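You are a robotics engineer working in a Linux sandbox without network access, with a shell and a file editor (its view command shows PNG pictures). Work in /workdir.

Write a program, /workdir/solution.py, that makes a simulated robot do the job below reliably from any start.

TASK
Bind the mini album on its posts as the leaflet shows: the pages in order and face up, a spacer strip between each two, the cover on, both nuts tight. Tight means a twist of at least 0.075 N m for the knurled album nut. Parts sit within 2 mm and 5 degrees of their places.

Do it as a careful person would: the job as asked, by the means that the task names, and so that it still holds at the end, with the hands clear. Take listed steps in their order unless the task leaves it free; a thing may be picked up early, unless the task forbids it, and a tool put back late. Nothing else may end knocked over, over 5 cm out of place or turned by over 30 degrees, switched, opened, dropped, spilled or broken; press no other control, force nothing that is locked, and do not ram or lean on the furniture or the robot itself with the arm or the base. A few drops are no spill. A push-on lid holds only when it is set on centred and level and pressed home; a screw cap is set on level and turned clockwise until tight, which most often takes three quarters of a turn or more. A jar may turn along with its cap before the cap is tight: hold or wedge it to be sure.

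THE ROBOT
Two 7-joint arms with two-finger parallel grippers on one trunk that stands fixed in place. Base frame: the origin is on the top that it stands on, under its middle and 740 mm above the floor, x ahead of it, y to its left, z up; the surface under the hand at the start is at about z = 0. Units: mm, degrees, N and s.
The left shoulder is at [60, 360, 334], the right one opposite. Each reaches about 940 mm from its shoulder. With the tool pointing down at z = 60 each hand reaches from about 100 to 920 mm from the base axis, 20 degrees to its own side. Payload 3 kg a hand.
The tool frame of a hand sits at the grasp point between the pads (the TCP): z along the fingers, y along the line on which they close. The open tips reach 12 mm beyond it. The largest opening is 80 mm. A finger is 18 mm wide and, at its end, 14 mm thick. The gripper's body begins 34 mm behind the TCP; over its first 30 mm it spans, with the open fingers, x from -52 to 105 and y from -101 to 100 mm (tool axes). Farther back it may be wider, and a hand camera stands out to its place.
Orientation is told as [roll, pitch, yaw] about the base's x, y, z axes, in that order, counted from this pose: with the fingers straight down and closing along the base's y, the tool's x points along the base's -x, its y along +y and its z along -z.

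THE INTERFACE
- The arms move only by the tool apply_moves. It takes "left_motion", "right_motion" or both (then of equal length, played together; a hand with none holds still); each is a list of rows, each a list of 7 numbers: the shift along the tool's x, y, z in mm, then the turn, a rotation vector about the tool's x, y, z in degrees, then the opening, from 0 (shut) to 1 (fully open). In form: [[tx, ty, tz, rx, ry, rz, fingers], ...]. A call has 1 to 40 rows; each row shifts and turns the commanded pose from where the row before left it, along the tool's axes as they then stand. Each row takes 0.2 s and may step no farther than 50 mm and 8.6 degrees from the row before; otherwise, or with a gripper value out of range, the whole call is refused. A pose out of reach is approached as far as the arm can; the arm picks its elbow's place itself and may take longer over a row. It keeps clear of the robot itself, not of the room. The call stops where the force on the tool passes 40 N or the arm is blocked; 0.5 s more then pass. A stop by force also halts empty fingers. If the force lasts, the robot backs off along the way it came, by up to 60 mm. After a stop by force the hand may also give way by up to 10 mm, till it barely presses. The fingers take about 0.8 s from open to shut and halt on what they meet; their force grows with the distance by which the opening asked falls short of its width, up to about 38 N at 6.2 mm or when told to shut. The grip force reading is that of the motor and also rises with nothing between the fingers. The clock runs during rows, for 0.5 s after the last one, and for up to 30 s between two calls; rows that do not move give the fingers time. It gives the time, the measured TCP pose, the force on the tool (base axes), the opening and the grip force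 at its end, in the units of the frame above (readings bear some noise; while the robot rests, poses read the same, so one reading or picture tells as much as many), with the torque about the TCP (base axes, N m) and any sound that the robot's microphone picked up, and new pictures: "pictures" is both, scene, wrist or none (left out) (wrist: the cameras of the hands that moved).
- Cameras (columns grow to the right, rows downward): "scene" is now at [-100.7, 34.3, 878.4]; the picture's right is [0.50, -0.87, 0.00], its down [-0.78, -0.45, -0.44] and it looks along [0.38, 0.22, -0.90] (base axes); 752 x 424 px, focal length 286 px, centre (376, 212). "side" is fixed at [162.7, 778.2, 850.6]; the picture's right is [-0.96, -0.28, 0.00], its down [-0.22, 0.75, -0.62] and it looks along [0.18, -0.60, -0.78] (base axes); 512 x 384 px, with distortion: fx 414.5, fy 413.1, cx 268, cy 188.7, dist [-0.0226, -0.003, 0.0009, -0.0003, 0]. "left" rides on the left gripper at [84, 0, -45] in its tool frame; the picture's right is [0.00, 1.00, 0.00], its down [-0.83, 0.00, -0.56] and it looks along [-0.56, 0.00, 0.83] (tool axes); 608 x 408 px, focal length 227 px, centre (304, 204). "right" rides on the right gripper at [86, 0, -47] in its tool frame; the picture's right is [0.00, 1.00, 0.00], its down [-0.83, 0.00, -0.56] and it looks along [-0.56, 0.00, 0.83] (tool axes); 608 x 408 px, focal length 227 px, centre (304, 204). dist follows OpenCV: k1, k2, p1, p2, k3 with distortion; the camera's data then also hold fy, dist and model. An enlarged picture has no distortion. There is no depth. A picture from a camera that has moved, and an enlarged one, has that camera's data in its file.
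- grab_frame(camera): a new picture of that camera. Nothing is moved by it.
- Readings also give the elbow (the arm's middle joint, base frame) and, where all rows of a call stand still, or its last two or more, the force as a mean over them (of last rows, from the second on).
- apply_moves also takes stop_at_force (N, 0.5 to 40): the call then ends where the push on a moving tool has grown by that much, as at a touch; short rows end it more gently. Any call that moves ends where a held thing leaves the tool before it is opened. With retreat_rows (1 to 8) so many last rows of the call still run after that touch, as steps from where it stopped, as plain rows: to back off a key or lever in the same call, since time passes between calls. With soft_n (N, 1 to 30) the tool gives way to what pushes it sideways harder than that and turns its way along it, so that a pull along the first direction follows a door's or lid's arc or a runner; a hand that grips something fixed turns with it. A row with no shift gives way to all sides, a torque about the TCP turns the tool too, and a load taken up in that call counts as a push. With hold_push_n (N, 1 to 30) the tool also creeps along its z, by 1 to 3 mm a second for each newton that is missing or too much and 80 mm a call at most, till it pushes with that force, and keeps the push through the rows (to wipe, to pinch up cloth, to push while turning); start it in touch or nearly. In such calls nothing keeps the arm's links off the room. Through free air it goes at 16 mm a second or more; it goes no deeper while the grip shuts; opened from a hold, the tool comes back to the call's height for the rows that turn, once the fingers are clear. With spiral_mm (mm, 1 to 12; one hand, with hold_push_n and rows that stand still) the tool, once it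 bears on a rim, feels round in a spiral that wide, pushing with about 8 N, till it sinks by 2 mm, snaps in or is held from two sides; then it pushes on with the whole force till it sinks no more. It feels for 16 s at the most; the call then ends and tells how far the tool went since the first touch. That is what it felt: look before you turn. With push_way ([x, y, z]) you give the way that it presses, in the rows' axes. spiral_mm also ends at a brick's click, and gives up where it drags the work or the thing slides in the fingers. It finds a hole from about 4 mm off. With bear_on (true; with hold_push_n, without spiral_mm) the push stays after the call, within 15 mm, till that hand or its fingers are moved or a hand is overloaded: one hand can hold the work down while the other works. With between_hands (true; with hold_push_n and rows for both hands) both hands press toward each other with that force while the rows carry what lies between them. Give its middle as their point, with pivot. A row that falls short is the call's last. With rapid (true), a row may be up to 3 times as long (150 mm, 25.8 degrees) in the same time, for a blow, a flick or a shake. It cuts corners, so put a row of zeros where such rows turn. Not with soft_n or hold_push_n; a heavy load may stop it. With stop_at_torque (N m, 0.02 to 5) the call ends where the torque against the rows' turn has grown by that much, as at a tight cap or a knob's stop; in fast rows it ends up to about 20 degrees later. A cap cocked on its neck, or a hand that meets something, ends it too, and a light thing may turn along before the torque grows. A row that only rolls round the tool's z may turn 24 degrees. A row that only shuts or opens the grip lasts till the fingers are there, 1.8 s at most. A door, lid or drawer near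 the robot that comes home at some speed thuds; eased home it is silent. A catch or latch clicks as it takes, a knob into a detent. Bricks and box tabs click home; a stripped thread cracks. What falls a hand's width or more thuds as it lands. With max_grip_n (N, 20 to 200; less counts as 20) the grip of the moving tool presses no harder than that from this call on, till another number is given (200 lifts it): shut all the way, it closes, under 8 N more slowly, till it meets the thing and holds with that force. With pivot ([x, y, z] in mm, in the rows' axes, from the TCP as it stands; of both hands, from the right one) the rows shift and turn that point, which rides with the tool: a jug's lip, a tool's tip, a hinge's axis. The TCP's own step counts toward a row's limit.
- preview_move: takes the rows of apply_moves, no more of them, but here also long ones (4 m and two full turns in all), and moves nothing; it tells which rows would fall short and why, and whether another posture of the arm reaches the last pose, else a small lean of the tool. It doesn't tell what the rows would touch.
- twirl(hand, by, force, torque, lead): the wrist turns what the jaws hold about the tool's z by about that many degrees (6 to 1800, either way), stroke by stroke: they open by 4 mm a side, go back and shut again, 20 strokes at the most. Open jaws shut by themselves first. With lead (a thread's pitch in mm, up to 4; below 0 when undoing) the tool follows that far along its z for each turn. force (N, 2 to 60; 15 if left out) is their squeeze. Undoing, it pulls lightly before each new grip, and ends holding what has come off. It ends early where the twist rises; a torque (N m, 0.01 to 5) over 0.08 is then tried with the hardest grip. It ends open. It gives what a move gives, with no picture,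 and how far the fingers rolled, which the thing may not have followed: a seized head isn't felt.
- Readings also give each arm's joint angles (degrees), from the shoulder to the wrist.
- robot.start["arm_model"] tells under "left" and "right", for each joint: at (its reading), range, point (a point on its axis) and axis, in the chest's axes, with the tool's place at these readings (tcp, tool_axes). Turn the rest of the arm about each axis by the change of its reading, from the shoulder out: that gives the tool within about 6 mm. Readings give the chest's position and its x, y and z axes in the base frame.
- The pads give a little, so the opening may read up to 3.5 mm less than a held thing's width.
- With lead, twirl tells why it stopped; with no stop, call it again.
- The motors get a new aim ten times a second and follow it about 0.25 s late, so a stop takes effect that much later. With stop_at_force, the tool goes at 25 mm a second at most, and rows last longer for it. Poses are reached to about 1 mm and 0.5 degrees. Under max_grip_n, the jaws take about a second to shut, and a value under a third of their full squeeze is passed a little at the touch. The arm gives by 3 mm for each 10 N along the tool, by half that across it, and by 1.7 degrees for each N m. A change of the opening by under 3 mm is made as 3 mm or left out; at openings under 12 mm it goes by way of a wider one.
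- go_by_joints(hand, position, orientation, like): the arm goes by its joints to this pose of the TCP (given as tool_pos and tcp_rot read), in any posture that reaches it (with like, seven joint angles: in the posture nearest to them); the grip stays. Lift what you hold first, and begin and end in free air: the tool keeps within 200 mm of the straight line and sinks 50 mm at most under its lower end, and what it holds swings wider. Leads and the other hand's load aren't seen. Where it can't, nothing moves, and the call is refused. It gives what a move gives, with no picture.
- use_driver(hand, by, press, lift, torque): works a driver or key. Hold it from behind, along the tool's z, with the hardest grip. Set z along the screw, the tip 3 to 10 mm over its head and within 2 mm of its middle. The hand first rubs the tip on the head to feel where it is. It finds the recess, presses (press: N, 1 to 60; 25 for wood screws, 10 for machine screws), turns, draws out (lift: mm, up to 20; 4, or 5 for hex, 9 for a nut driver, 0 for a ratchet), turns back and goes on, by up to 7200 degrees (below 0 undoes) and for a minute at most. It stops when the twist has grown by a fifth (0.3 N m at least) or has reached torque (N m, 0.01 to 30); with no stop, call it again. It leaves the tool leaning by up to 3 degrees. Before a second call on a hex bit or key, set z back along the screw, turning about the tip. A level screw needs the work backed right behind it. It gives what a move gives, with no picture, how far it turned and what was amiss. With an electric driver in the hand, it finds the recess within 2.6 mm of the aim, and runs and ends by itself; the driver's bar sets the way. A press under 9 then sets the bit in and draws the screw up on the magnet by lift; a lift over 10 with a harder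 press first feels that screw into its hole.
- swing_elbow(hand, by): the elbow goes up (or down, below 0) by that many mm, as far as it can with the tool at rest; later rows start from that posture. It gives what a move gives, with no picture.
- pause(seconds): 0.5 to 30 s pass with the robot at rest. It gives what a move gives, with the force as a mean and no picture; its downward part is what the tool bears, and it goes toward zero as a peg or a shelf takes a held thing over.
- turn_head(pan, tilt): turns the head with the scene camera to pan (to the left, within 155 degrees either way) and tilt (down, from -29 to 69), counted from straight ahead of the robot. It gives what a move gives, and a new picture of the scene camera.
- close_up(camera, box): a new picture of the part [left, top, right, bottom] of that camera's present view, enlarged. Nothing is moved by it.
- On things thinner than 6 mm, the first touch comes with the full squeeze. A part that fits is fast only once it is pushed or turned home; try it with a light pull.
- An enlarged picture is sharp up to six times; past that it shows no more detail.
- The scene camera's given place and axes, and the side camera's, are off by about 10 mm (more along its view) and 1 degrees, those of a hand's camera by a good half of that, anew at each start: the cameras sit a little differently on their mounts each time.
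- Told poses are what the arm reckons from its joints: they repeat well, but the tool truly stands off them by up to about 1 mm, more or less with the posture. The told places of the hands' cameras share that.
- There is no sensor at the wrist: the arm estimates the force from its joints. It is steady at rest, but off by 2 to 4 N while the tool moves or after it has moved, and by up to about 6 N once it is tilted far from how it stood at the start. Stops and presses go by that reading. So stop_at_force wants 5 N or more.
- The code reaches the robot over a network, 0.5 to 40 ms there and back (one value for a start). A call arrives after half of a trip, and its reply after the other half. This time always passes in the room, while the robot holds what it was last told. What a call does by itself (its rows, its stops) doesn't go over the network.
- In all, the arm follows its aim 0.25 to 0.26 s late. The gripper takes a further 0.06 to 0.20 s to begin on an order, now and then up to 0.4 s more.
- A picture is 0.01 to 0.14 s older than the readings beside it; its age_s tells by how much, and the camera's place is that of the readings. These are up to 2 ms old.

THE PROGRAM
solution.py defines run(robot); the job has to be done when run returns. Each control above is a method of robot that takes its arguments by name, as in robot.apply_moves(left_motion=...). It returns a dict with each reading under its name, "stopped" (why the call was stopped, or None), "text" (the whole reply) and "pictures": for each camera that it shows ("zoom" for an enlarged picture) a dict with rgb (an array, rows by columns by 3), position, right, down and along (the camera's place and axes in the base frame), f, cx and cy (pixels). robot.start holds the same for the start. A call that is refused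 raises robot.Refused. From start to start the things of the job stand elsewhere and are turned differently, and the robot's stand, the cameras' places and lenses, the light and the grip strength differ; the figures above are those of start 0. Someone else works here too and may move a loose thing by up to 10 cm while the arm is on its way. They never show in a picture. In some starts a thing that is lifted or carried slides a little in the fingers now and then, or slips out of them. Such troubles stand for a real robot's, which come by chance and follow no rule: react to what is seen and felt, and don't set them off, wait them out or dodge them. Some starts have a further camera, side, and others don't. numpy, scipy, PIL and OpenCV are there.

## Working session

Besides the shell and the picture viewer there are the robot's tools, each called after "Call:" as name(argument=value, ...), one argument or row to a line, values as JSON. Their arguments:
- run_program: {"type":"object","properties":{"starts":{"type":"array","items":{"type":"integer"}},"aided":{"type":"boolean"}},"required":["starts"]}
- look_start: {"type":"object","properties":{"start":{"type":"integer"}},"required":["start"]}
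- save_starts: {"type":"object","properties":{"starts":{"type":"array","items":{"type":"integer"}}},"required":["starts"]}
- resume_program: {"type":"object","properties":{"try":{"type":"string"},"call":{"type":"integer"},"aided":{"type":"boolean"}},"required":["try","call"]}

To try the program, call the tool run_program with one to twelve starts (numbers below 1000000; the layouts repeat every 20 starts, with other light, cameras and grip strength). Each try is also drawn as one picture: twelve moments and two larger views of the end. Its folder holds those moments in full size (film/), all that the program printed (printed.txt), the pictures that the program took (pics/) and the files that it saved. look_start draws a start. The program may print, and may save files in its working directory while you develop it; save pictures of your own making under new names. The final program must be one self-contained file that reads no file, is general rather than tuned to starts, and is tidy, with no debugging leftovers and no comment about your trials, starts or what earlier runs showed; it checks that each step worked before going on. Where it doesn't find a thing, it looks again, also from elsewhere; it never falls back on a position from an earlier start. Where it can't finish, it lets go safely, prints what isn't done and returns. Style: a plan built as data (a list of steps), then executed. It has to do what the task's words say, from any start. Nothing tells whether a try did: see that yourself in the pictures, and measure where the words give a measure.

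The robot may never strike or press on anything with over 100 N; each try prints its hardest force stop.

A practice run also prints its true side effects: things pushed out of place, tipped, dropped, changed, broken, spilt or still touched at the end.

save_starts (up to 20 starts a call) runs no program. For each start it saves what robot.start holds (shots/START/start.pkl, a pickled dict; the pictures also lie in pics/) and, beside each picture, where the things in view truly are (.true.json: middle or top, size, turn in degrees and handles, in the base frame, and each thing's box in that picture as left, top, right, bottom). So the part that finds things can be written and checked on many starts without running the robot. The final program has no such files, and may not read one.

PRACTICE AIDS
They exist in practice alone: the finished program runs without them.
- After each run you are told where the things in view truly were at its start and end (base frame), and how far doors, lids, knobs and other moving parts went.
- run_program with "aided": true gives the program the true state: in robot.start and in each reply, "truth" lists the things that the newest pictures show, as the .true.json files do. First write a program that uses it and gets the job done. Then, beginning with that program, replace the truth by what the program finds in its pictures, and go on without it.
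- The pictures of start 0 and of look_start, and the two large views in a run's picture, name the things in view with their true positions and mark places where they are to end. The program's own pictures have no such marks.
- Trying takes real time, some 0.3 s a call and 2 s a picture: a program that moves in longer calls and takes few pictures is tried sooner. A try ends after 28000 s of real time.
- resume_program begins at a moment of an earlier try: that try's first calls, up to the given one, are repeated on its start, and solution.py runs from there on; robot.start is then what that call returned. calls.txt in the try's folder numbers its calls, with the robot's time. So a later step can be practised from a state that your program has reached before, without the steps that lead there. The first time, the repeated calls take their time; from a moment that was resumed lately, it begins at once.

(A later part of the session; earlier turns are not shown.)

```bash
cd /workdir; wc -l src/*.py; cat src/p3_job.py
```

```text
   71 src/dbg.py
  511 src/p1_vision.py
  200 src/p2_arm.py
  758 src/p3_job.py
 1540 total


# --------------------------------------------------------------------------------- job

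Load = namedtuple("Load", "name pose")
Pick = namedtuple("Pick", "arm grip rest")
LOOK_RISE = 62.0
NUT_GRIP = 4.0
TIGHTENING_TWIST = 0.15
CALIBRATION_VIEWS = [
    ((0, 0, 70), (0, 0, 90)), ((0, 35, 60), (0, 30, 90)), ((-55, 10, 60), (0, 0, 90)),
    ((50, 10, 60), (0, 0, 90)), ((0, -15, 80), (0, -20, 90)), ((0, -30, 150), (0, 0, 90)),
    ((0, 0, 70), (0, 0, 175)), ((5, 0, 70), (0, 0, 0)), ((0, 0, 70), (0, 0, -90)),
]


def extent(name):
    """The corners of the box around a part, in its own frame."""
    plate = KINDS[name].plate
    if plate is None:
        return corners((-NUT_RADIUS, NUT_RADIUS), (-NUT_RADIUS, NUT_RADIUS), (-NUT_HEIGHT, 0))
    return corners((-plate.half_width, plate.half_width), (-HALF_LENGTH, HALF_LENGTH), (-plate.thickness, 0))


def size_of(name):
    return np.ptp(extent(name), axis=0)


def between_pads(name, pose):
    """A part's pose in the tool's axes, centred and squared as the shutting pads leave it."""
    across = pose[:3, 0] if name != "nut" else np.cross(pose[:3, 2], np.cross((0, 1, 0), pose[:3, 2]))
    turn = np.eye(4)
    turn[:3, :3] = Rotation.from_rotvec(np.cross(across, (0, np.sign(across[1]), 0))).as_matrix()
    pose = turn @ pose
    return frame((0, -pose[1, 3], 0)) @ pose


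class Job:
    def __init__(self, robot):
        self.robot = robot
        self.left, self.right = Arm(robot, "left"), Arm(robot, "right")
        self.board = None
        self.album = None
        self.order = None
        self.stack = []
        self.nuts_on = []
        self.known = {name: [] for name in KINDS}
        self.rests = {}

    # ---- getting about

    @property
    def floor(self):
        return self.board.height if self.board else 0.0

    def clear(self, arm, way, load=None, over_album=True):
        """Whether the hand keeps off the leaflet and the board, and a load off the album."""
        if self.board is None:
            return True
        for start, end in zip(way, way[1:]):
            step = step_between(start, end)
            for share in np.linspace(0, 1, 7)[1:]:
                pose = nudged(start, np.r_[0, 0, 0, step[3:] * share])
                pose[:3, 3] += share * (end[:3, 3] - start[:3, 3])
                hand = placed(pose, HAND)
                if np.any(hand[:, 0] > self.board.high[0] + 12 + 0.55 * hand[:, 2]) or hand[:, 2].min() < self.floor + 16:
                    return False
                if load and not over_album and self.over_album(load.name, pose @ load.pose):
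                    return False
        return True

    def over_album(self, name, pose, margin=8):
        low, high = extent(name)[[0, -1]]
        local = within(self.album, placed(pose, grid(np.linspace(low[0], high[0], 4), np.linspace(low[1], high[1], 6))))
        return np.any((np.abs(local[..., 0] + PAGE.hole_x) < PAGE.half_width + margin)
                      & (np.abs(local[..., 1]) < HALF_LENGTH + margin))

    def route(self, arm, goal, before=(), after=(), load=None):
        """A way to the goal that the arm can go: up, across and down. None if there is none."""
        start = before[-1] if before else arm.pose
        height = self.floor + (66 if load else 80)
        up, over = at_least(start, height), at_least(goal, height)
        if not self.clear(arm, [over, goal, *after]):
            return None
        lane = self.board.middle[0] + 65 if self.board else 400
        ys = up[1, 3], over[1, 3]
        hubs = [[], [np.clip(360 * arm.outward, min(ys), max(ys))], ys]
        turn = wrapped(heading(over) - heading(up))
        turns = [turn] + [turn - np.copysign(360, turn)] * int(abs(turn) > 25)
        ways = [[up, *sweep([up, *(frame((lane, y, max(up[2, 3], over[2, 3]))) for y in hub), over], by), goal]
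                for by in turns for hub in hubs]
        ways = [way for way in ways if self.clear(arm, way)]
        if load:
            ways.sort(key=lambda way: not self.clear(arm, way, load, over_album=False))
        for way in ways:
            fine, possible = arm.preview([*before, *way, *after])
            if fine or not possible:
                return way if fine else None
        return None

    def travel(self, arm, goal):
        """Goes to the goal with an empty hand, if it can. Tells whether it got there."""
        self.make_room(arm)
        way = self.route(arm, goal)
        return way is not None and not arm.follow(way)

    def make_room(self, arm):
        self.park(self.right if arm is self.left else self.left)

    def park(self, arm):
        if arm.parked:
            return
        goal = tool_frame((330, 620 * arm.outward, 300), (0, 0, 45 * arm.outward))
        for rise in (0, 200, 130):
            up = [at_least(arm.pose, rise)] if rise else []
            way = self.route(arm, goal, before=up)
            if way and not arm.follow(up + way):
                break
        else:
            arm.rise(60)
            try:
                arm.note(self.robot.go_by_joints(hand=arm.side, position=goal[:3, 3].tolist(),
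                                                 orientation=[0, 0, 45 * arm.outward]))
            except self.robot.Refused:
                raise Unfinished(f"the {arm.side} arm finds no way out of the work area") from None
        arm.parked = True

    # ---- preparing

    def withdraw_hands(self):
        for arm in (self.left, self.right):
            high = at_least(arm.pose, 350)
            arm.follow([frame((-30, 0, 0)) @ high, frame((min(0, 420 - high[0, 3]), 0, 0)) @ high])
        self.park(self.left)

    def survey(self):
        for y in (120, -50, 280):
            if self.travel(self.right, tool_frame((380, y, 300), (0, 25, 0))):
                self.overview = self.right.look()
                board = Board(self.overview)
                if board.found:
                    self.board = board
                    self.remember(self.overview, KINDS)
                    debug(f"  board {board.low} {board.high}")  #D
                    if any(self.known[name] for name in PAGE_COLOURS):
                        return
        raise Unfinished("the craft board with the parts was not found")

    def read_leaflet(self):
        x, y = self.board.middle
        for back, aside, height, pitch in ((30, 0, 280, -45), (0, -70, 270, -45), (50, 60, 250, -50), (0, 0, 330, -38)):
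            if self.travel(self.right, tool_frame((x + back, min(y + aside, 230), height), (0, pitch, 0))):
                self.order = leaflet_order(self.right.look(), self.board)
                if self.order:
                    print("The leaflet's order:", ", ".join(self.order))
                    return
        raise Unfinished("the leaflet could not be read")

    def calibrate(self, side):
        """Finds how a hand camera sits, by looking at one page from several sides."""
        arm = getattr(self, side)
        handy = np.array([370, 330 if arm is self.left else -20])
        pages = sorted((name for name in PAGE_COLOURS if self.known[name]),
                       key=lambda name: np.linalg.norm(self.known[name][0][:2, 3] - handy))
        self.make_room(arm)
        for name in (pages[:1] + pages)[:4]:
            views, poses = [], []
            page = self.where(name)
            spot = frame(page[:3, 3])
            for offset, rpy in CALIBRATION_VIEWS:
                if self.travel(arm, spot @ tool_frame(offset, rpy)):
                    view = arm.look(placed(page, extent(name)), margin=12)
                    pose = self.sight(view, name, spot[:3, 3], (spot[2, 3] - self.floor,))
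                    if pose is not None:
                        views.append(view)
                        poses.append(pose)
            self.known[name] = poses[-1:]
            if len(views) >= 4:
                mount, miss, doubt = solve_mount(views, poses)
                if miss < 1.2 and doubt < 1:
                    arm.mount = mount
                    if arm is self.right:
                        self.overview.mount = mount
                        self.board = Board(self.overview)
                        self.remember(self.overview, KINDS)
                    return
        raise Unfinished(f"the {side} hand's camera could not be calibrated")

    def find_album(self):
        """The back has the cover's paper; its posts tell it from the cover."""
        for _ in range(2):
            for back in sorted(self.known["cover"], key=lambda pose: hole_contrast(self.overview, COVER, pose)):
                back = turned_toward(levelled(back), np.eye(4))
                views = self.album_views(back @ frame((COVER.hole_x, 0, 0)))
                if len(views) < 2:
                    continue
                starts = [raised(back, rise) for rise in (0, -5, 5, -10, -15)]
                back = levelled(best_fit(views, [plate_outline(COVER, holes=False)], starts,
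                                         (8, 8, 8, 0.5, 0.5, 4), (6, 4, 2, 1, 0.6)).pose)
                starts = [back @ frame(rpy=(0, 0, yaw)) @ frame((COVER.hole_x, y, 0))
                          for y in (0, -4, 4, -8, 8) for yaw in (0, 180)]
                posts = best_fit(views, [posts_outline(0)], starts, (3, 4, 0.01, 0.01, 0.01, 3), (3, 2, 1, 0.6), 0.8)
                debug(f"  back {show(back)} posts {show(posts.pose)} s {posts.support:.2f}")  #D
                debug_draw("album", views, [(posts_outline(0), posts.pose), (plate_outline(COVER, False), back)])  #D
                if posts.support > 0.6:
                    self.album = posts.pose
                    self.board.height = back[2, 3] - COVER.thickness
                    self.known["cover"] = [pose for pose in self.known["cover"] if not self.bound("cover", pose)]
                    self.note_rests()
                    return
            self.known["cover"] = []
            self.where("cover")
        raise Unfinished("the album back with its posts was not found")

    def note_rests(self):
        """Where the parts lie at first, others can be laid down later."""
        risers = [turned_toward(levelled(pose), self.album) @ frame((0, 0, -size_of(name)[2]))
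                  for name in PAGE_COLOURS + ["cover"] for pose in self.known[name]]
        self.rests = {name: risers for name in KINDS}
        self.rests["nut"] = [frame((*pose[:2, 3], self.floor)) for pose in self.known["nut"] + risers]

    # ---- keeping track of the loose parts

    def bound(self, name, pose):
        """Whether what was seen at this pose is the album or a part that is on it."""
        if self.album is None:
            return False
        x, y, z = within(self.album, pose[:3, 3])
        if name == "nut":
            return z > self.stack_height and any(np.hypot(x, y - side * HOLE_Y) < 12 for side in self.nuts_on)
        aligned = abs(pose[:3, 1] @ self.album[:3, 1]) > 0.995
        return aligned and abs(x + KINDS[name].plate.hole_x) < 8 and abs(y) < 12 and name in ("spacer", "cover")

    def sightings(self, view, name, around=None, heights=(10,)):
        found = []
        for height in heights:
            top = TopView(view, self.floor + height, self.board, around)
            found += top.sightings(name, 8 if name in ("spacer", "nut") else 4)
        found.sort(key=lambda sighting: -sighting.support)
        poses = []
        for sighting in found:
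            if not self.bound(name, sighting.pose) and not any(near(sighting.pose, pose, 20) for pose in poses):
                poses.append(sighting.pose)
        return poses if name in ("spacer", "nut", "cover") else poses[:1]

    def remember(self, view, names, heights=(10,)):
        for name in names:
            found = self.sightings(view, name, heights=heights)
            if found:
                self.known[name] = found
            debug(f"  seen {name}: " + " | ".join(show(pose) for pose in found))  #D

    def sight(self, view, name, around, heights=(10,)):
        """The pose of the part of that kind that a picture shows nearest to a place."""
        found = self.sightings(view, name, around, heights)
        return min(found, key=lambda pose: np.linalg.norm(pose[:3, 3] - around), default=None)

    def forget(self, name, pose):
        self.known[name] = [other for other in self.known[name] if not near(other, pose, 25)]

    def where(self, name):
        """Where a loose part of that kind was last seen. Looks for one if none is known."""
        x, y = self.board.middle
        lookouts = [(self.right, 30, -50, 300), (self.left, 50, 270, 300), (self.right, 30, -260, 300),
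                    (self.right, 60, -50, 190), (self.right, 60, -250, 190), (self.left, 70, 130, 190),
                    (self.left, 70, 300, 190), (self.right, -40, -130, 230), (self.left, 0, 400, 260)]
        for arm, ahead, aside, height in lookouts:
            if self.known[name]:
                break
            if self.travel(arm, tool_frame((x + ahead, y + aside, height), (0, 25, 0))):
                self.remember(arm.look(), [name], heights=(10, 35))
        if not self.known[name]:
            raise Unfinished(f"no loose {name} was found")
        return self.known[name][0]

    # ---- picking up and putting down

    def grips(self, name, pose, direct, view):
        """Named poses of the hand in the part's frame, the most convenient first."""
        width, _, thickness = size_of(name)
        if name == "nut":
            options = [(abs(yaw - 90) / 90, yaw, np.linalg.inv(pose) @ tool_frame(pose[:3, 3] + (0, 0, NUT_GRIP), (0, 0, yaw)))
                       for yaw in (90, 135, 45, 0, 180, -45, -90)]
        else:
            depth = 1.5 if direct else 3.0
            leans = (0,) if direct else (0, 15, 30, -10)
            offsets = (0, -15, 15, -28, 28) + ((-42, 42) if name == "spacer" or not direct else ())
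            offsets += () if direct else (-50, 50)
            options = [(abs(offset) / 30 + abs(lean) / 12 + abs(wrapped(heading(pose) + yaw - 45)) / 400, (lean, offset, yaw),
                        tool_frame((0, offset, TIP - thickness - depth), (0, lean, yaw)))
                       for lean, offset, yaw in product(leans, offsets, (90, -90))]
        if view is not None:
            grey = board_grey(view, self.board)
            beside = np.linspace(width / 2 + 3, width / 2 + 21, 8)
            prints = grid(np.linspace(-10, 10, 9), np.r_[-beside, beside], TIP - 2)
            options = [(cost + 8 * stands_out(*tones(view.colours(points), grey))[view.shows(points)].sum() / 144, label, grip)
                       for cost, label, grip in options for points in [placed(pose @ grip, prints)]]
        return [option[1:] for option in sorted(options, key=lambda option: option[0])]

    def free_rests(self, name):
        taken = [pose for poses in self.known.values() for pose in poses]
        return [rest for rest in self.rests[name] if not any(near(rest, pose, 50 if name == "nut" else 60) for pose in taken)]
< truncated lines 309-455 >
..., (0, -6, 6, -14, 14)),
                        key=lambda slide: np.abs(slide) @ (1, 2, 1))
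        starts = [arm.pose @ frame((x, 0, TIP - 3 + z), (0, pitch, 0)) @ frame((0, 0, 3 - TIP)) @ arm.load.pose
                  for x, z, pitch in slides]
        slack = (5, 5, 3, 8, 8, 5)
        rough = best_fit(views, outlines_of(name), starts, slack, (4, 2, 1, 0.6, 0.4))
        pose, share = max(rough, best_fit(views, outlines_of(name), [rough.pose], slack, (2.5, 1.5, 1, 0.6, 0.4)),
                          key=lambda result: result.support)
        debug(f"  held {name} s {share:.2f} change {step_between(expected, pose).round(2)} at {show(pose)}" + truth_of(name, pose))  #D
        debug_draw("held_" + name, views, [(outlines_of(name)[0], pose)])  #D
        if share < 0.7:
            arm.follow([arm.pose])
            self.check_load(arm)
            raise Mishap(f"the {name} can't be made out in the fingers")
        arm.load = Load(name, np.linalg.inv(arm.pose) @ pose)
        return pose

    def put_down(self, arm, place):
        """Lays the load down so that it lies at that pose, or on whatever is lower there."""
        name = arm.load.name
        self.carry_to(arm, raised(place @ np.linalg.inv(arm.load.pose), 25))
        try:
            self.measure_load(arm)
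        except Mishap:
            if arm.load is None:
                raise
        goal = raised(place @ np.linalg.inv(arm.load.pose), 12)
        if not (arm.preview([goal, raised(goal, -12)])[0] and self.clear(arm, [arm.pose, goal, raised(goal, -12)])):
            goal = raised(arm.pose, -10)
        self.carry(arm, [goal], 10)
        lowest = placed(arm.pose @ arm.load.pose, extent(name))[:, 2].min()
        arm.lower(lowest - self.floor + 2, 6)
        pose = arm.pose @ arm.load.pose
        self.let_go(arm)
        self.known[name].insert(0, levelled(pose))

    def let_go(self, arm):
        name, arm.load = arm.load.name, None
        arm.rise(0.6)
        arm.jaws(size_of(name)[0] + 10)
        arm.follow([raised(arm.pose, 15), at_least(raised(arm.pose, 15), self.floor + 80)], 15)
        arm.opening = FULL_OPENING

    def set_aside(self, arm):
        """Frees a hand that still holds something."""
        if arm.load is None:
            return
        name = arm.load.name
        arm.follow([at_least(arm.pose, self.floor + 76)], 10)
        for rest in sorted(self.free_rests(name), key=lambda rest: np.linalg.norm(rest[:3, 3] - arm.pose[:3, 3])):
            place = turned_toward(rest, arm.pose @ arm.load.pose) @ frame((0, 0, size_of(name)[2]))
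            try:
                self.put_down(arm, place)
            except Mishap:
                pass
            if arm.load is None:
                return
        arm.lower(arm.pose[2, 3] - self.floor - TIP, 6)
        self.let_go(arm)

    def persist(self, attempt, times=10):
        for _ in range(times):
            try:
                return attempt()
            except Mishap as mishap:
                print("  Trying again:", mishap)
                for arm in (self.left, self.right):
                    self.set_aside(arm)
        raise Unfinished("it went wrong too often")

    # ---- threading the parts

    @property
    def stack_height(self):
        return sum(size_of(name)[2] for name in self.stack)

    def seat(self, name):
        plate = KINDS[name].plate
        return self.album @ frame((-plate.hole_x, 0, self.stack_height + plate.thickness))

    def album_views(self, album):
        """Two pictures along the posts, from either side of their line."""
        arm, views = self.right, []
        arm.opening = FULL_OPENING
        album = turned_toward(album, np.eye(4))
        points = placed(album, np.vstack([corners((-46, 9), (-HALF_LENGTH, HALF_LENGTH), (self.stack_height,)),
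                                          corners((0,), (-HOLE_Y, HOLE_Y), (POST_HEIGHT,))]))
        for x in (-30, 32):
            for y in (0, -20, -40):
                if self.travel(arm, album @ tool_frame((x, y, POST_HEIGHT + 38), (0, 0, 90))):
                    views.append(arm.look(points, margin=8))
                    break
        return views

    def measure_posts(self, views, height):
        posts = fit(views, posts_outline(height), self.album, (0.7, 0.7, 0.01, 0.01, 0.01, 0.7), (2, 1.2, 0.7, 0.5))
        debug(f"  posts {show(posts.pose)} s {posts.support:.2f}" + truth_of("back", posts.pose))  #D
        if posts.support > 0.45:
            self.album = posts.pose

    def bind(self, name):
        self.persist(lambda: self.try_to_bind(name))
        self.stack.append(name)

    def bind_page(self, number):
        self.bind(self.order[number])

    def try_to_bind(self, name):
        def seated_hand(load):
            seat = self.seat(name)
            seats = [seat, seat @ frame(rpy=(0, 0, 180))] if name == "spacer" else [seat]
            hands = [seat @ np.linalg.inv(load.pose) for seat in seats]
            return [raised(hand, 2) for hand in hands if abs(wrapped(heading(hand) - 90)) < 90]

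        self.fetch(name, seated_hand)
        self.thread(name)
        self.check_seated(name)

    def thread(self, name):
        arm, thickness = self.right, size_of(name)[2]
        seat = self.seat(name)
        if name == "spacer" and abs(wrapped(heading(seat @ np.linalg.inv(arm.load.pose)) - 90)) > 90:
            seat = seat @ frame(rpy=(0, 0, 180))
        travel = POST_HEIGHT - self.stack_height

        def hand_at(gap):
            return raised(seat, travel + gap) @ np.linalg.inv(arm.load.pose)

        self.carry_to(arm, hand_at(9))
        for _ in range(3):
            self.measure_load(arm)
            if tilt(hand_at(0)) > 8 or not arm.preview([hand_at(6), hand_at(3 - travel)])[0]:
                raise Mishap(f"the {name} has shifted too far in the fingers")
            arm.settle(hand_at(7), 0.8, 0.5)
            for gap in (4, 1.5, -2, -5):
                if arm.descend(hand_at(gap)) > 2:
                    break
                debug(f"  gap {gap} off {step_between(hand_at(gap), arm.pose).round(2)}")  #D
            self.check_load(arm)
            pose = self.measure_load(arm)
            ends = within(self.album, placed(pose, [(KINDS[name].plate.hole_x, s * HOLE_Y, -thickness) for s in (-1, 1)]))
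            debug(f"  engaged {ends.round(1).tolist()} F {arm.reply['right_force']}")  #D
            if ends[:, 2].max() < POST_HEIGHT - 3 and np.hypot(ends[:, 0], np.abs(ends[:, 1]) - HOLE_Y).max() < 2.5:
                break
            self.carry(arm, [raised(arm.pose, 14)], 6)
        else:
            raise Mishap(f"the {name}'s holes did not find the posts")
        for radius in (0.7, 1.3, None):
            gap = arm.descend(hand_at(-travel - 1.5)) - 1.5
            debug(f"  lowered gap {gap:.1f} F {arm.reply['right_force']}")  #D
            if gap < 2.5 + TRINKET_HEIGHT * (name == "spacer") or radius is None or arm.width < size_of(name)[0] - 6:
                break
            arm.wiggle(radius)
            debug(f"  wiggled {show(arm.pose)} {arm.reply['text'].split('head pan')[-1]!r}")  #D
        self.let_go(arm)

    def check_seated(self, name):
        """Makes sure that the part lies flat on the stack, pressing it down if it hangs."""
        arm, plate = self.right, KINDS[name].plate
        for _ in range(3):
            views = self.album_views(self.album)
            seat, spine = self.seat(name), frame((plate.hole_x, 0, 0))
            starts = [seat @ spine @ frame((0, 0, rise), (0, -droop, 0)) @ np.linalg.inv(spine)
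                      for rise, droop in ((0, 0), (4, 0), (5, 6), (10, 12), (18, 15), (26, 15), (12, 0))]
            outline = plate_outline(plate, holes=False)
            pose, share = best_fit(views, [outline], starts, (1, 1, 3, 3, 3, 1), (3, 2, 1, 0.6), 0.8)
            off = within(seat @ spine, (pose @ spine)[:3, 3])
            self.measure_posts(views, self.stack_height + plate.thickness + max(0, off[2]))
            debug(f"  top {name} s {share:.2f} off {off.round(2)} tilt {tilt(pose):.1f}" + truth_of(name, pose))  #D
            debug_draw("top_" + name, views, [(outline, pose), (posts_outline(self.stack_height + plate.thickness), self.album)])  #D
            if share > 0.6 and np.hypot(*off[:2]) < 2 and abs(off[2]) < 1.8 and tilt(pose) < 3.5:
                return
            self.press_spine()
        raise Unfinished(f"the {name} does not lie flat on the stack")

    def press_spine(self):
        arm = self.right
        arm.opening = 0
        for y in (0, -15):
            if self.travel(arm, turned_toward(self.album @ frame((6, 0, 0)), np.eye(4))
                           @ tool_frame((0, y, POST_HEIGHT + TIP + 3), (0, 0, 90))):
                arm.lower(POST_HEIGHT + 3 - self.stack_height, 9)
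                arm.follow([at_least(arm.pose, self.floor + 80)], 15)
                return

    # ---- the nuts

    def nut_at(self, side, height):
        """The pose of a nut on a post, with its underside at that height above the back."""
        return frame(placed(self.album, (0, side * HOLE_Y, height + NUT_HEIGHT)))

    def hand_on_nut(self, side, height, yaw):
        return self.nut_at(side, height) @ tool_frame((0, 0, NUT_GRIP), (0, 0, yaw))

    def screw_on(self, side):
        self.persist(lambda: self.turn_tight(side, self.set_nut_on(side)))

    def set_nut_on(self, side):
        """Sets a nut level on the tip of a post. Gives the hand's heading."""
        arm = self.right
        self.fetch("nut", lambda load: [self.hand_on_nut(side, POST_HEIGHT, yaw) for yaw in (90, 135)])
        for yaw in (90, 135, 160):
            strokes = [self.hand_on_nut(side, self.stack_height, yaw + by) for by in (0, -50, 0, 30)]
            if self.route(arm, self.hand_on_nut(side, POST_HEIGHT + 8, yaw), after=strokes, load=arm.load):
                break
        self.carry_to(arm, self.hand_on_nut(side, POST_HEIGHT + 8, yaw))

        def hand_at(gap):
            nut = self.nut_at(side, POST_HEIGHT + gap)
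            hand = self.hand_on_nut(side, POST_HEIGHT + gap, yaw)
            return frame(placed(nut, (0, 0, -NUT_HEIGHT)) - placed(hand @ arm.load.pose, (0, 0, -NUT_HEIGHT))) @ hand

        for gaps in ((7, 4), (1.5,)):
            self.measure_load(arm)
            if tilt(arm.load.pose) > 3.5 or np.hypot(*arm.load.pose[:2, 3]) > 1.5 or arm.load.pose[2, 3] > NUT_GRIP + 4:
                raise Mishap("the nut has shifted in the fingers")
            for gap in gaps:
                self.carry(arm, [hand_at(gap)], 5)
        arm.settle(hand_at(1.5))
        depth = 3.5 - arm.descend(hand_at(-3.5), 6)
        debug(f"  nut down depth {depth:.1f} {show(arm.pose @ arm.load.pose)} post {self.nut_at(side, POST_HEIGHT)[:3, 3].round(1)}")  #D
        self.check_load(arm)
        return yaw

    def twirl(self, by):
        """Turns the nut in the right hand. Tells whether the twist rose."""
        arm = self.right
        stopped = arm.note(self.robot.twirl(hand=arm.side, by=by, force=15, torque=TIGHTENING_TWIST,
                                            lead=float(np.copysign(THREAD_PITCH, by))))
        arm.opening, arm.load = arm.width, None
        debug(f"  twirl {show(arm.pose)} w {arm.width} {arm.reply['text'].split('head pan')[-1]!r} T {arm.reply['right_ft_torque']}")  #D
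        return "rose" in (stopped or "")

    def nut_height(self, side, expected):
        """How high the nut's underside stands above the back, or None if it isn't level on its post."""
        view = self.right.look(placed(self.nut_at(side, expected), extent("nut")))
        view.finger_margin = 1.0
        starts = [self.nut_at(side, expected + rise) for rise in (0, 2, -2, 4)]
        pose, share = best_fit([view], [nut_outline], starts, (1, 1, 3, 4, 4, 1), (2.5, 1.5, 1, 0.6, 0.4), 0.75)
        x, y, z = within(self.album, placed(pose, (0, 0, -NUT_HEIGHT)))
        debug(f"  nut s {share:.2f} {x:.1f} {y:.1f} {z:.1f} tilt {tilt(pose):.1f} expected {expected:.1f} stack {self.stack_height}" + truth_of("nut", pose))  #D
        debug_draw("nut", [view], [(nut_outline, pose)])  #D
        return z if share > 0.55 and np.hypot(x, y - side * HOLE_Y) < 3 and tilt(pose) < 5 else None

    def turn_tight(self, side, yaw):
        arm, height = self.right, POST_HEIGHT - 1
        for by in [360] + [720] * 6:
            tight = self.twirl(by)
            height = self.nut_height(side, height - THREAD_PITCH * arm.reply["fingers rolled"] / 360)
            if height is None:
                arm.rise(30)
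                self.look_for_fallen(arm, "nut", self.nut_at(side, self.stack_height))
                raise Mishap("the nut did not take the thread")
            if QUICK: tight, height = True, self.stack_height  #D
            if tight and height < self.stack_height + 1.5:
                self.nuts_on.append(side)
                arm.rise(30)
                return
            arm.settle(self.hand_on_nut(side, height, yaw), 0.5, 0.5)
        arm.rise(30)
        raise Unfinished("the nut does not come tight")

    def clear_hands(self):
        for arm in (self.left, self.right):
            self.set_aside(arm)
            self.park(arm)


Step = namedtuple("Step", "what action arguments")


def build_plan():
    plan = [
        Step("draw the hands back", Job.withdraw_hands, ()),
        Step("find the board and the parts", Job.survey, ()),
        Step("read the leaflet", Job.read_leaflet, ()),
        Step("calibrate the right camera", Job.calibrate, ("right",)),
        Step("calibrate the left camera", Job.calibrate, ("left",)),
        Step("find the posts", Job.find_album, ()),
    ]
    for number in range(len(PAGE_COLOURS)):
        if number:
            plan.append(Step(f"put on spacer {number}", Job.bind, ("spacer",)))
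        plan.append(Step(f"put on page {number + 1}", Job.bind_page, (number,)))
    return plan + [
        Step("put on the cover", Job.bind, ("cover",)),
        Step("screw the first nut tight", Job.screw_on, (-1,)),
        Step("screw the second nut tight", Job.screw_on, (1,)),
        Step("clear the hands", Job.clear_hands, ()),
    ]


def run(robot):
    if debug_start(robot): return  #D
    job, plan = Job(robot), build_plan()
    for number, step in enumerate(plan):
        if debug_checkpoint(job, number): continue  #D
        print(f"Step {number + 1}: {step.what}")
        debug(f"  t {job.right.reply['time']:.0f} {job.left.reply['time']:.0f}")  #D
        try:
            step.action(job, *step.arguments)
        except (Unfinished, Mishap, robot.Refused) as trouble:
            print("Stopped:", trouble)
            print("Not done:", "; ".join(step.what for step in plan[number:]))
            try:
                job.clear_hands()
            except (Unfinished, Mishap, robot.Refused) as trouble:
                print("The hands could not be cleared:", trouble)
            return
    print("The album is bound.")
```

```bash
cd /workdir; cat src/p2_arm.py; cat src/dbg.py; cat build.sh
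```

```text
def leaflet_order(view, board):
    """The pages' colours in the order of the leaflet's steps, or None if it can't be read.

    Each step draws its new page in full colour, and the pages that are already on paler.
    """
    slope, across = np.arange(340, 20, -1.5), board.middle[1] + np.arange(450, -450, -1.5)
    points = grid(slope, across)
    points[..., 2] = points[..., 0] * np.cos(np.radians(30))
    points[..., 0] = board.high[0] + 20 + points[..., 0] * np.sin(np.radians(30))
    rgb, seen = cv2.GaussianBlur(view.colours(points), (0, 0), 1), view.shows(points)
    brightness, _, strength = tones(rgb, board_grey(view, board))
    paper = seen & (brightness > 1.4) & (strength < 0.25)
    if paper.mean() < 0.05:
        return None
    brightness, hue, strength = tones(rgb, np.median(rgb[paper], 0))
    paper = (seen & (brightness > 0.7) & (strength < 0.12)).astype(np.float32)
    above = np.roll(cv2.blur(paper, (50, 8)), 17, 0)
    beside = np.minimum(*(np.roll(cv2.blur(paper, (8, 24)), shift, 1) for shift in (-27, 27)))
    printed = ramp(above, 0.2, 0.4) * ramp(beside, 0.1, 0.25)
    places = {}
    for name in PAGE_COLOURS:
        ink = seen * np.minimum(strength, 1.2) * ramp(np.abs(wrapped(hue - KINDS[name].hue)), 24, 12)
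        score = cv2.blur(ink.astype(np.float32), (30, 9)) * printed
        row, column = np.unravel_index(score.argmax(), score.shape)
        best = score[row, column]
        score[max(0, row - 25):row + 25, max(0, column - 35):column + 35] = 0
        debug(f"  leaflet {name} {row} {column} {best:.2f} {score.max():.2f}")  #D
        if best < 0.12 or score.max() > 0.85 * best:
            return None
        places[name] = row, column
    top = min(row for row, _ in places.values())
    cells = {name: (round((row - top) / 58), column) for name, (row, column) in places.items()}
    if np.ptp([column for _, column in cells.values()]) > 280 or max(row for row, _ in cells.values()) > 2:
        return None
    return sorted(cells, key=cells.get)


def solve_mount(views, poses):
    """How a hand camera truly sits, from its fits of one page in several views.

    Gives the correction of the camera's told place, the worst remaining miss and
    how uncertain the views leave the camera's place, both in mm.
    """
    marks = corners((-PAGE.half_width, PAGE.half_width), (-HALF_LENGTH + 10, HALF_LENGTH - 10), (0,))
    poses = [turned_toward(pose, poses[0]) for pose in poses]
    seen = [view.project(placed(pose, marks)) for view, pose in zip(views, poses)]
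    scales = [np.linalg.norm(pose[:3, 3] - view.camera[:3, 3]) / view.focal for view, pose in zip(views, poses)]

    def misses(x):
        mount, points = nudged(np.eye(4), x[:6]), placed(nudged(poses[0], x[6:]), marks)
        return np.array([(view.project(points, mount) - pixels) * scale
                         for view, pixels, scale in zip(views, seen, scales)])

    def residuals(x):
        return np.r_[misses(x).ravel() / 0.2, x[:6] / (5, 5, 5, 0.8, 0.8, 0.8)]
    solution = least_squares(residuals, np.zeros(12))
    x, doubt = solution.x, np.sqrt(np.diag(np.linalg.inv(solution.jac.T @ solution.jac))[:3].max())
    debug(f"  mount {x[:6].round(2)} page {show(nudged(poses[0], x[6:]))} miss {np.abs(misses(x)).max((1, 2)).round(2)} doubt {doubt:.2f}")  #D
    return nudged(np.eye(4), x[:6]), np.abs(misses(x)).max(), doubt


def turned_toward(pose, other):
    """The pose or its half turn, whichever points the way the other does."""
    return pose if pose[:3, 1] @ other[:3, 1] >= 0 else pose @ frame(rpy=(0, 0, 180))


# -------------------------------------------------------------------------------- arms

class Mishap(Exception):
    """An attempt went wrong and may be made again."""


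class Unfinished(Exception):
    """A step can't be completed."""


TIP = 12.0
FULL_OPENING = 80.0
SHOULDER, WRIST = np.array([60.0, 360.0, 334.0]), np.array([0.0, 0.0, -207.0])
HAND = np.vstack([corners((-35, 35), (-101, 101), (-34, -64)), corners((-52, 105), (-50, 50), (-34, -64))])


class Arm:
    def __init__(self, robot, side):
        self.robot, self.side = robot, side
        self.outward = 1 if side == "left" else -1
        self.mount = np.eye(4)
        self.opening = FULL_OPENING
        self.parked = False
        self.load = None
        self.note(robot.start)
        self.first_view = View(robot.start["pictures"][side], self)

    def note(self, reply):
        self.pose = tool_frame(reply[self.side + "_tool_pos"], reply[self.side + "_tcp_rot"])
        self.width = reply[self.side + "_gripper_width"]
        self.reply = reply
        return reply["stopped"]

    def rows(self, way, pace, turn=8.0):
        rows, start = [], self.pose
        for end in way:
            shift, spin = end[:3, 3] - start[:3, 3], step_between(start, end)[3:]
            count = int(max(1, np.ceil(np.linalg.norm(shift) / pace), np.ceil(np.linalg.norm(spin) / turn)))
            for i in range(count):
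                axes = nudged(start, np.r_[0, 0, 0, spin * i / count])[:3, :3]
                rows.append([float(v) for v in (*(shift @ axes / count), *(spin / count), self.opening / FULL_OPENING)])
            start = end
        return rows

    def might_reach(self, pose):
        """A rough test that spares previews: the wrist is neither too near the shoulder nor too far."""
        reach = placed(pose, WRIST) - SHOULDER * (1, self.outward, 1)
        return np.linalg.norm(reach) > 240 and np.linalg.norm(reach[:2]) < 840

    def preview(self, way):
        """Whether the arm can go this way, and if not, whether it can stand at its end at all."""
        try:
            text = self.robot.preview_move(**{self.side + "_motion": self.rows(way, 2000, 180)})["text"]
        except self.robot.Refused:
            return False, True
        debug_preview(self, way, text)  #D
        return "every row is in reach" in text, "no clear posture" not in text

    def follow(self, way, pace=40, **options):
        """Moves along the poses. Gives the reason if the move was stopped."""
        rows = self.rows(way, pace)
        self.parked = False
        for first in range(0, len(rows), 40):
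            stopped = self.note(self.robot.apply_moves(**{self.side + "_motion": rows[first:first + 40]}, **options))
            if stopped:
                debug(f"    stopped {self.side} {show(self.pose)} w {self.width}: {stopped[:110]}")  #D
                return stopped
        return None

    def rise(self, by, pace=15, **options):
        return self.follow([raised(self.pose, by)], pace, **options)

    def descend(self, goal, force=7):
        """Goes down to a pose, or till it touches. Gives the height left."""
        self.follow([goal], 3, stop_at_force=force)
        return self.pose[2, 3] - goal[2, 3]

    def lower(self, by, force=7):
        return self.descend(raised(self.pose, -by), force)

    def wiggle(self, radius):
        """Circles about its place while pressing down lightly, to get a hole past a ledge."""
        turns = np.linspace(0, 4 * np.pi, 17)
        way = [nudged(self.pose, radius * np.array([np.cos(a), np.sin(a), 0, 0, 0, 0.5 * np.sin(1.5 * a)])) for a in turns]
        self.follow(way + [self.pose], hold_push_n=5)

    def settle(self, goal, mm=0.35, degrees=0.35):
        """Creeps to a pose against the joints' friction."""
        for _ in range(6):
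            step = step_between(self.pose, goal)
            if near(self.pose, goal, mm, degrees):
                break
            self.follow([nudged(self.pose, step * (0.7 if near(self.pose, goal, 1.5, 1.5) else 1))], 15)

    def jaws(self, opening):
        self.opening = opening
        self.follow([self.pose])

    def look(self, points=None, margin=6, most=5):
        """A new picture, enlarged to the points and a margin in mm around them, if given."""
        if points is None:
            reply = self.robot.grab_frame(camera=self.side)
        else:
            first = self.first_view
            points = (points[:, None] + corners(*[(-margin, margin)] * 3)).reshape(-1, 3)
            pixels = first.project(placed(first.tool, within(self.pose, points)), self.mount)
            size = np.array(first.rgb.shape[1::-1], float)
            low, high = np.clip(pixels.min(0), 0, size), np.clip(pixels.max(0), 0, size)
            box = size * max(((high - low) / size).max(), 1 / most)
            low = np.clip((low + high - box) / 2, 0, size - box)
            reply = self.robot.close_up(camera=self.side, box=[float(v) for v in (*low, *(low + box))])
        debug_picture(self, reply)  #D
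        return View(next(iter(reply["pictures"].values())), self)


def sweep(stations, turn):
    """Poses along straight legs between stations, turning evenly about the vertical."""
    start, end = stations[0], stations[-1]
    lean = step_between(start, frame(rpy=(0, 0, -turn)) @ end)[3:]
    places = np.array([station[:3, 3] for station in stations])
    marks = np.r_[0, np.cumsum(np.linalg.norm(np.diff(places, axis=0), axis=1) + 1)]
    marks /= marks[-1]
    way = []
    for share in np.union1d(marks[1:], np.linspace(0, 1, int(abs(turn) // 60) + 2)[1:]):
        pose = frame(rpy=(0, 0, turn * share)) @ nudged(start, np.r_[0, 0, 0, lean * share])
        pose[:3, 3] = [np.interp(share, marks, axis) for axis in places.T]
        way.append(pose)
    return way


def at_least(pose, height):
    return raised(pose, max(0, height - pose[2, 3]))


import sys, pickle, time, builtins
np.set_printoptions(precision=2, suppress=True, linewidth=200)
_D = dict(log=None, truth=[], n=0, views=0, t0=time.time(), pv=None)
def debug_start(robot):
    _D['log'] = open('log.txt', 'w', buffering=1); _D['pv'] = open('pv.txt', 'w', buffering=1)
    _D['truth'] = robot.start.get('truth') or []
    if robot.start['time'] > 5 and not RESUME:
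        experiment(robot); return True
def debug(s):
    if _D['log']: _D['log'].write(s + '\n')
    elif _D.get('echo'): builtins.print(s)
def print(*a):
    s = ' '.join(map(str, a)); debug(s + f"   [{time.time() - _D['t0']:.0f}s]")
    if _D['pv']: _D['pv'].write(s + '\n')
    if not s.startswith('Step'): builtins.print(s)
def show(T): return f"[{T[0,3]:.1f} {T[1,3]:.1f} {T[2,3]:.1f}] h{heading(T):.1f} t{tilt(T):.1f}"
def debug_preview(arm, way, text):
    if _D['pv']: _D['pv'].write(f"{arm.side} {len(way)} {show(way[-1])} {text}\n")
def debug_picture(arm, reply):
    if reply.get('truth') is not None: _D['truth'] = reply['truth']
    p = dict(next(iter(reply['pictures'].values())))
    p['rgb'] = cv2.imencode('.webp', np.ascontiguousarray(p['rgb']), [cv2.IMWRITE_WEBP_QUALITY, 100])[1]
    p.update(pose=arm.pose, width=arm.width, mount=arm.mount, side=arm.side, truth=reply.get('truth'), n=_D['views'])
    with open('views.pkl', 'ab') as f: pickle.dump(p, f)
    debug(f"    view {_D['views']} {arm.side} {show(arm.pose)} f{p['f']:.0f}"); _D['views'] += 1
def truth_of(name, pose):
    c = [t for t in _D['truth'] if name in t['name'] and 'centre' in t]
    if not c: return ''
    t = min(c, key=lambda t: np.linalg.norm(np.array(t['centre']) - pose[:3, 3]))
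    return f"  TRUE {t['centre']} y{t['yaw']} t{t['tilt']} z{t.get('foot_top_z')}"
def debug_draw(tag, views, items):
    ims = []
    for view in views:
        im = np.clip(view.rgb, 0, 255).astype(np.uint8)[..., ::-1].copy()
        for outline, pose in items:
            l = np.vstack(visible_edges(view, outline, pose))[:, :3]
            for u in view.project(l): cv2.circle(im, tuple(np.round(u * 16).astype(int)), 10, (0, 255, 0), -1, cv2.LINE_AA, 4)
        ims.append(cv2.resize(im[::-1, ::-1].copy(), (608, 408)))
    if ims: cv2.imwrite(f"d{_D['n']:03d}_{tag}.jpg", np.hstack(ims), [cv2.IMWRITE_JPEG_QUALITY, 88]); debug(f"    drawn d{_D['n']:03d}")
    _D['n'] += 1

RESUME = None
def debug_checkpoint(job, number):
    keys = ('board', 'album', 'order', 'stack', 'nuts_on', 'known', 'rests')
    if RESUME:
        if number < RESUME[1]: return True
        if number == RESUME[1]:
            d = pickle.loads(__import__('base64').b64decode(RESUME[2]))
            b = Board.__new__(Board); b.__dict__.update(d['board']); d['board'] = b
            for k in keys: setattr(job, k, d[k])
            for a in (job.left, job.right): a.mount, a.parked = d[a.side]
    if job.board is not None:
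        d = {k: getattr(job, k) for k in keys}; d['board'] = dict(job.board.__dict__)
        for a in (job.left, job.right): d[a.side] = a.mount, a.parked
        d['time'] = max(job.left.reply['time'], job.right.reply['time'])
        pickle.dump(d, open(f'ck{number + 1:02d}.pkl', 'wb'))
    return False

QUICK = True
def experiment(robot):
    arm = Arm(robot, 'right'); arm.opening = arm.width
    def state(tag):
        r = robot.grab_frame(camera='right')
        debug(f"{tag} " + str([(t['centre'], t['yaw']) for t in r['truth'] if 'nut' in t['name']]))
    state('start'); home = arm.pose
    for torque in (0.15, 0.2, 0.3, 0.4, 0.55, 0.8):
        r = robot.twirl(hand='right', by=90, force=15, torque=torque, lead=0.8); arm.note(r)
        debug(f"twirl {torque} {r['text'].split('head pan')[-1]!r} {show(arm.pose)} T {r['right_ft_torque']}")
        state('  after'); arm.opening = arm.width; arm.settle(home)
#!/bin/bash
cd /workdir
if [ "$1" = final ]; then cat src/p1_vision.py src/p2_arm.py src/p3_job.py | grep -v '#D$' > solution.py
else cat src/p1_vision.py src/p2_arm.py src/p3_job.py src/dbg.py > solution.py; fi
python3 -c "import solution" && wc -l solution.py
```

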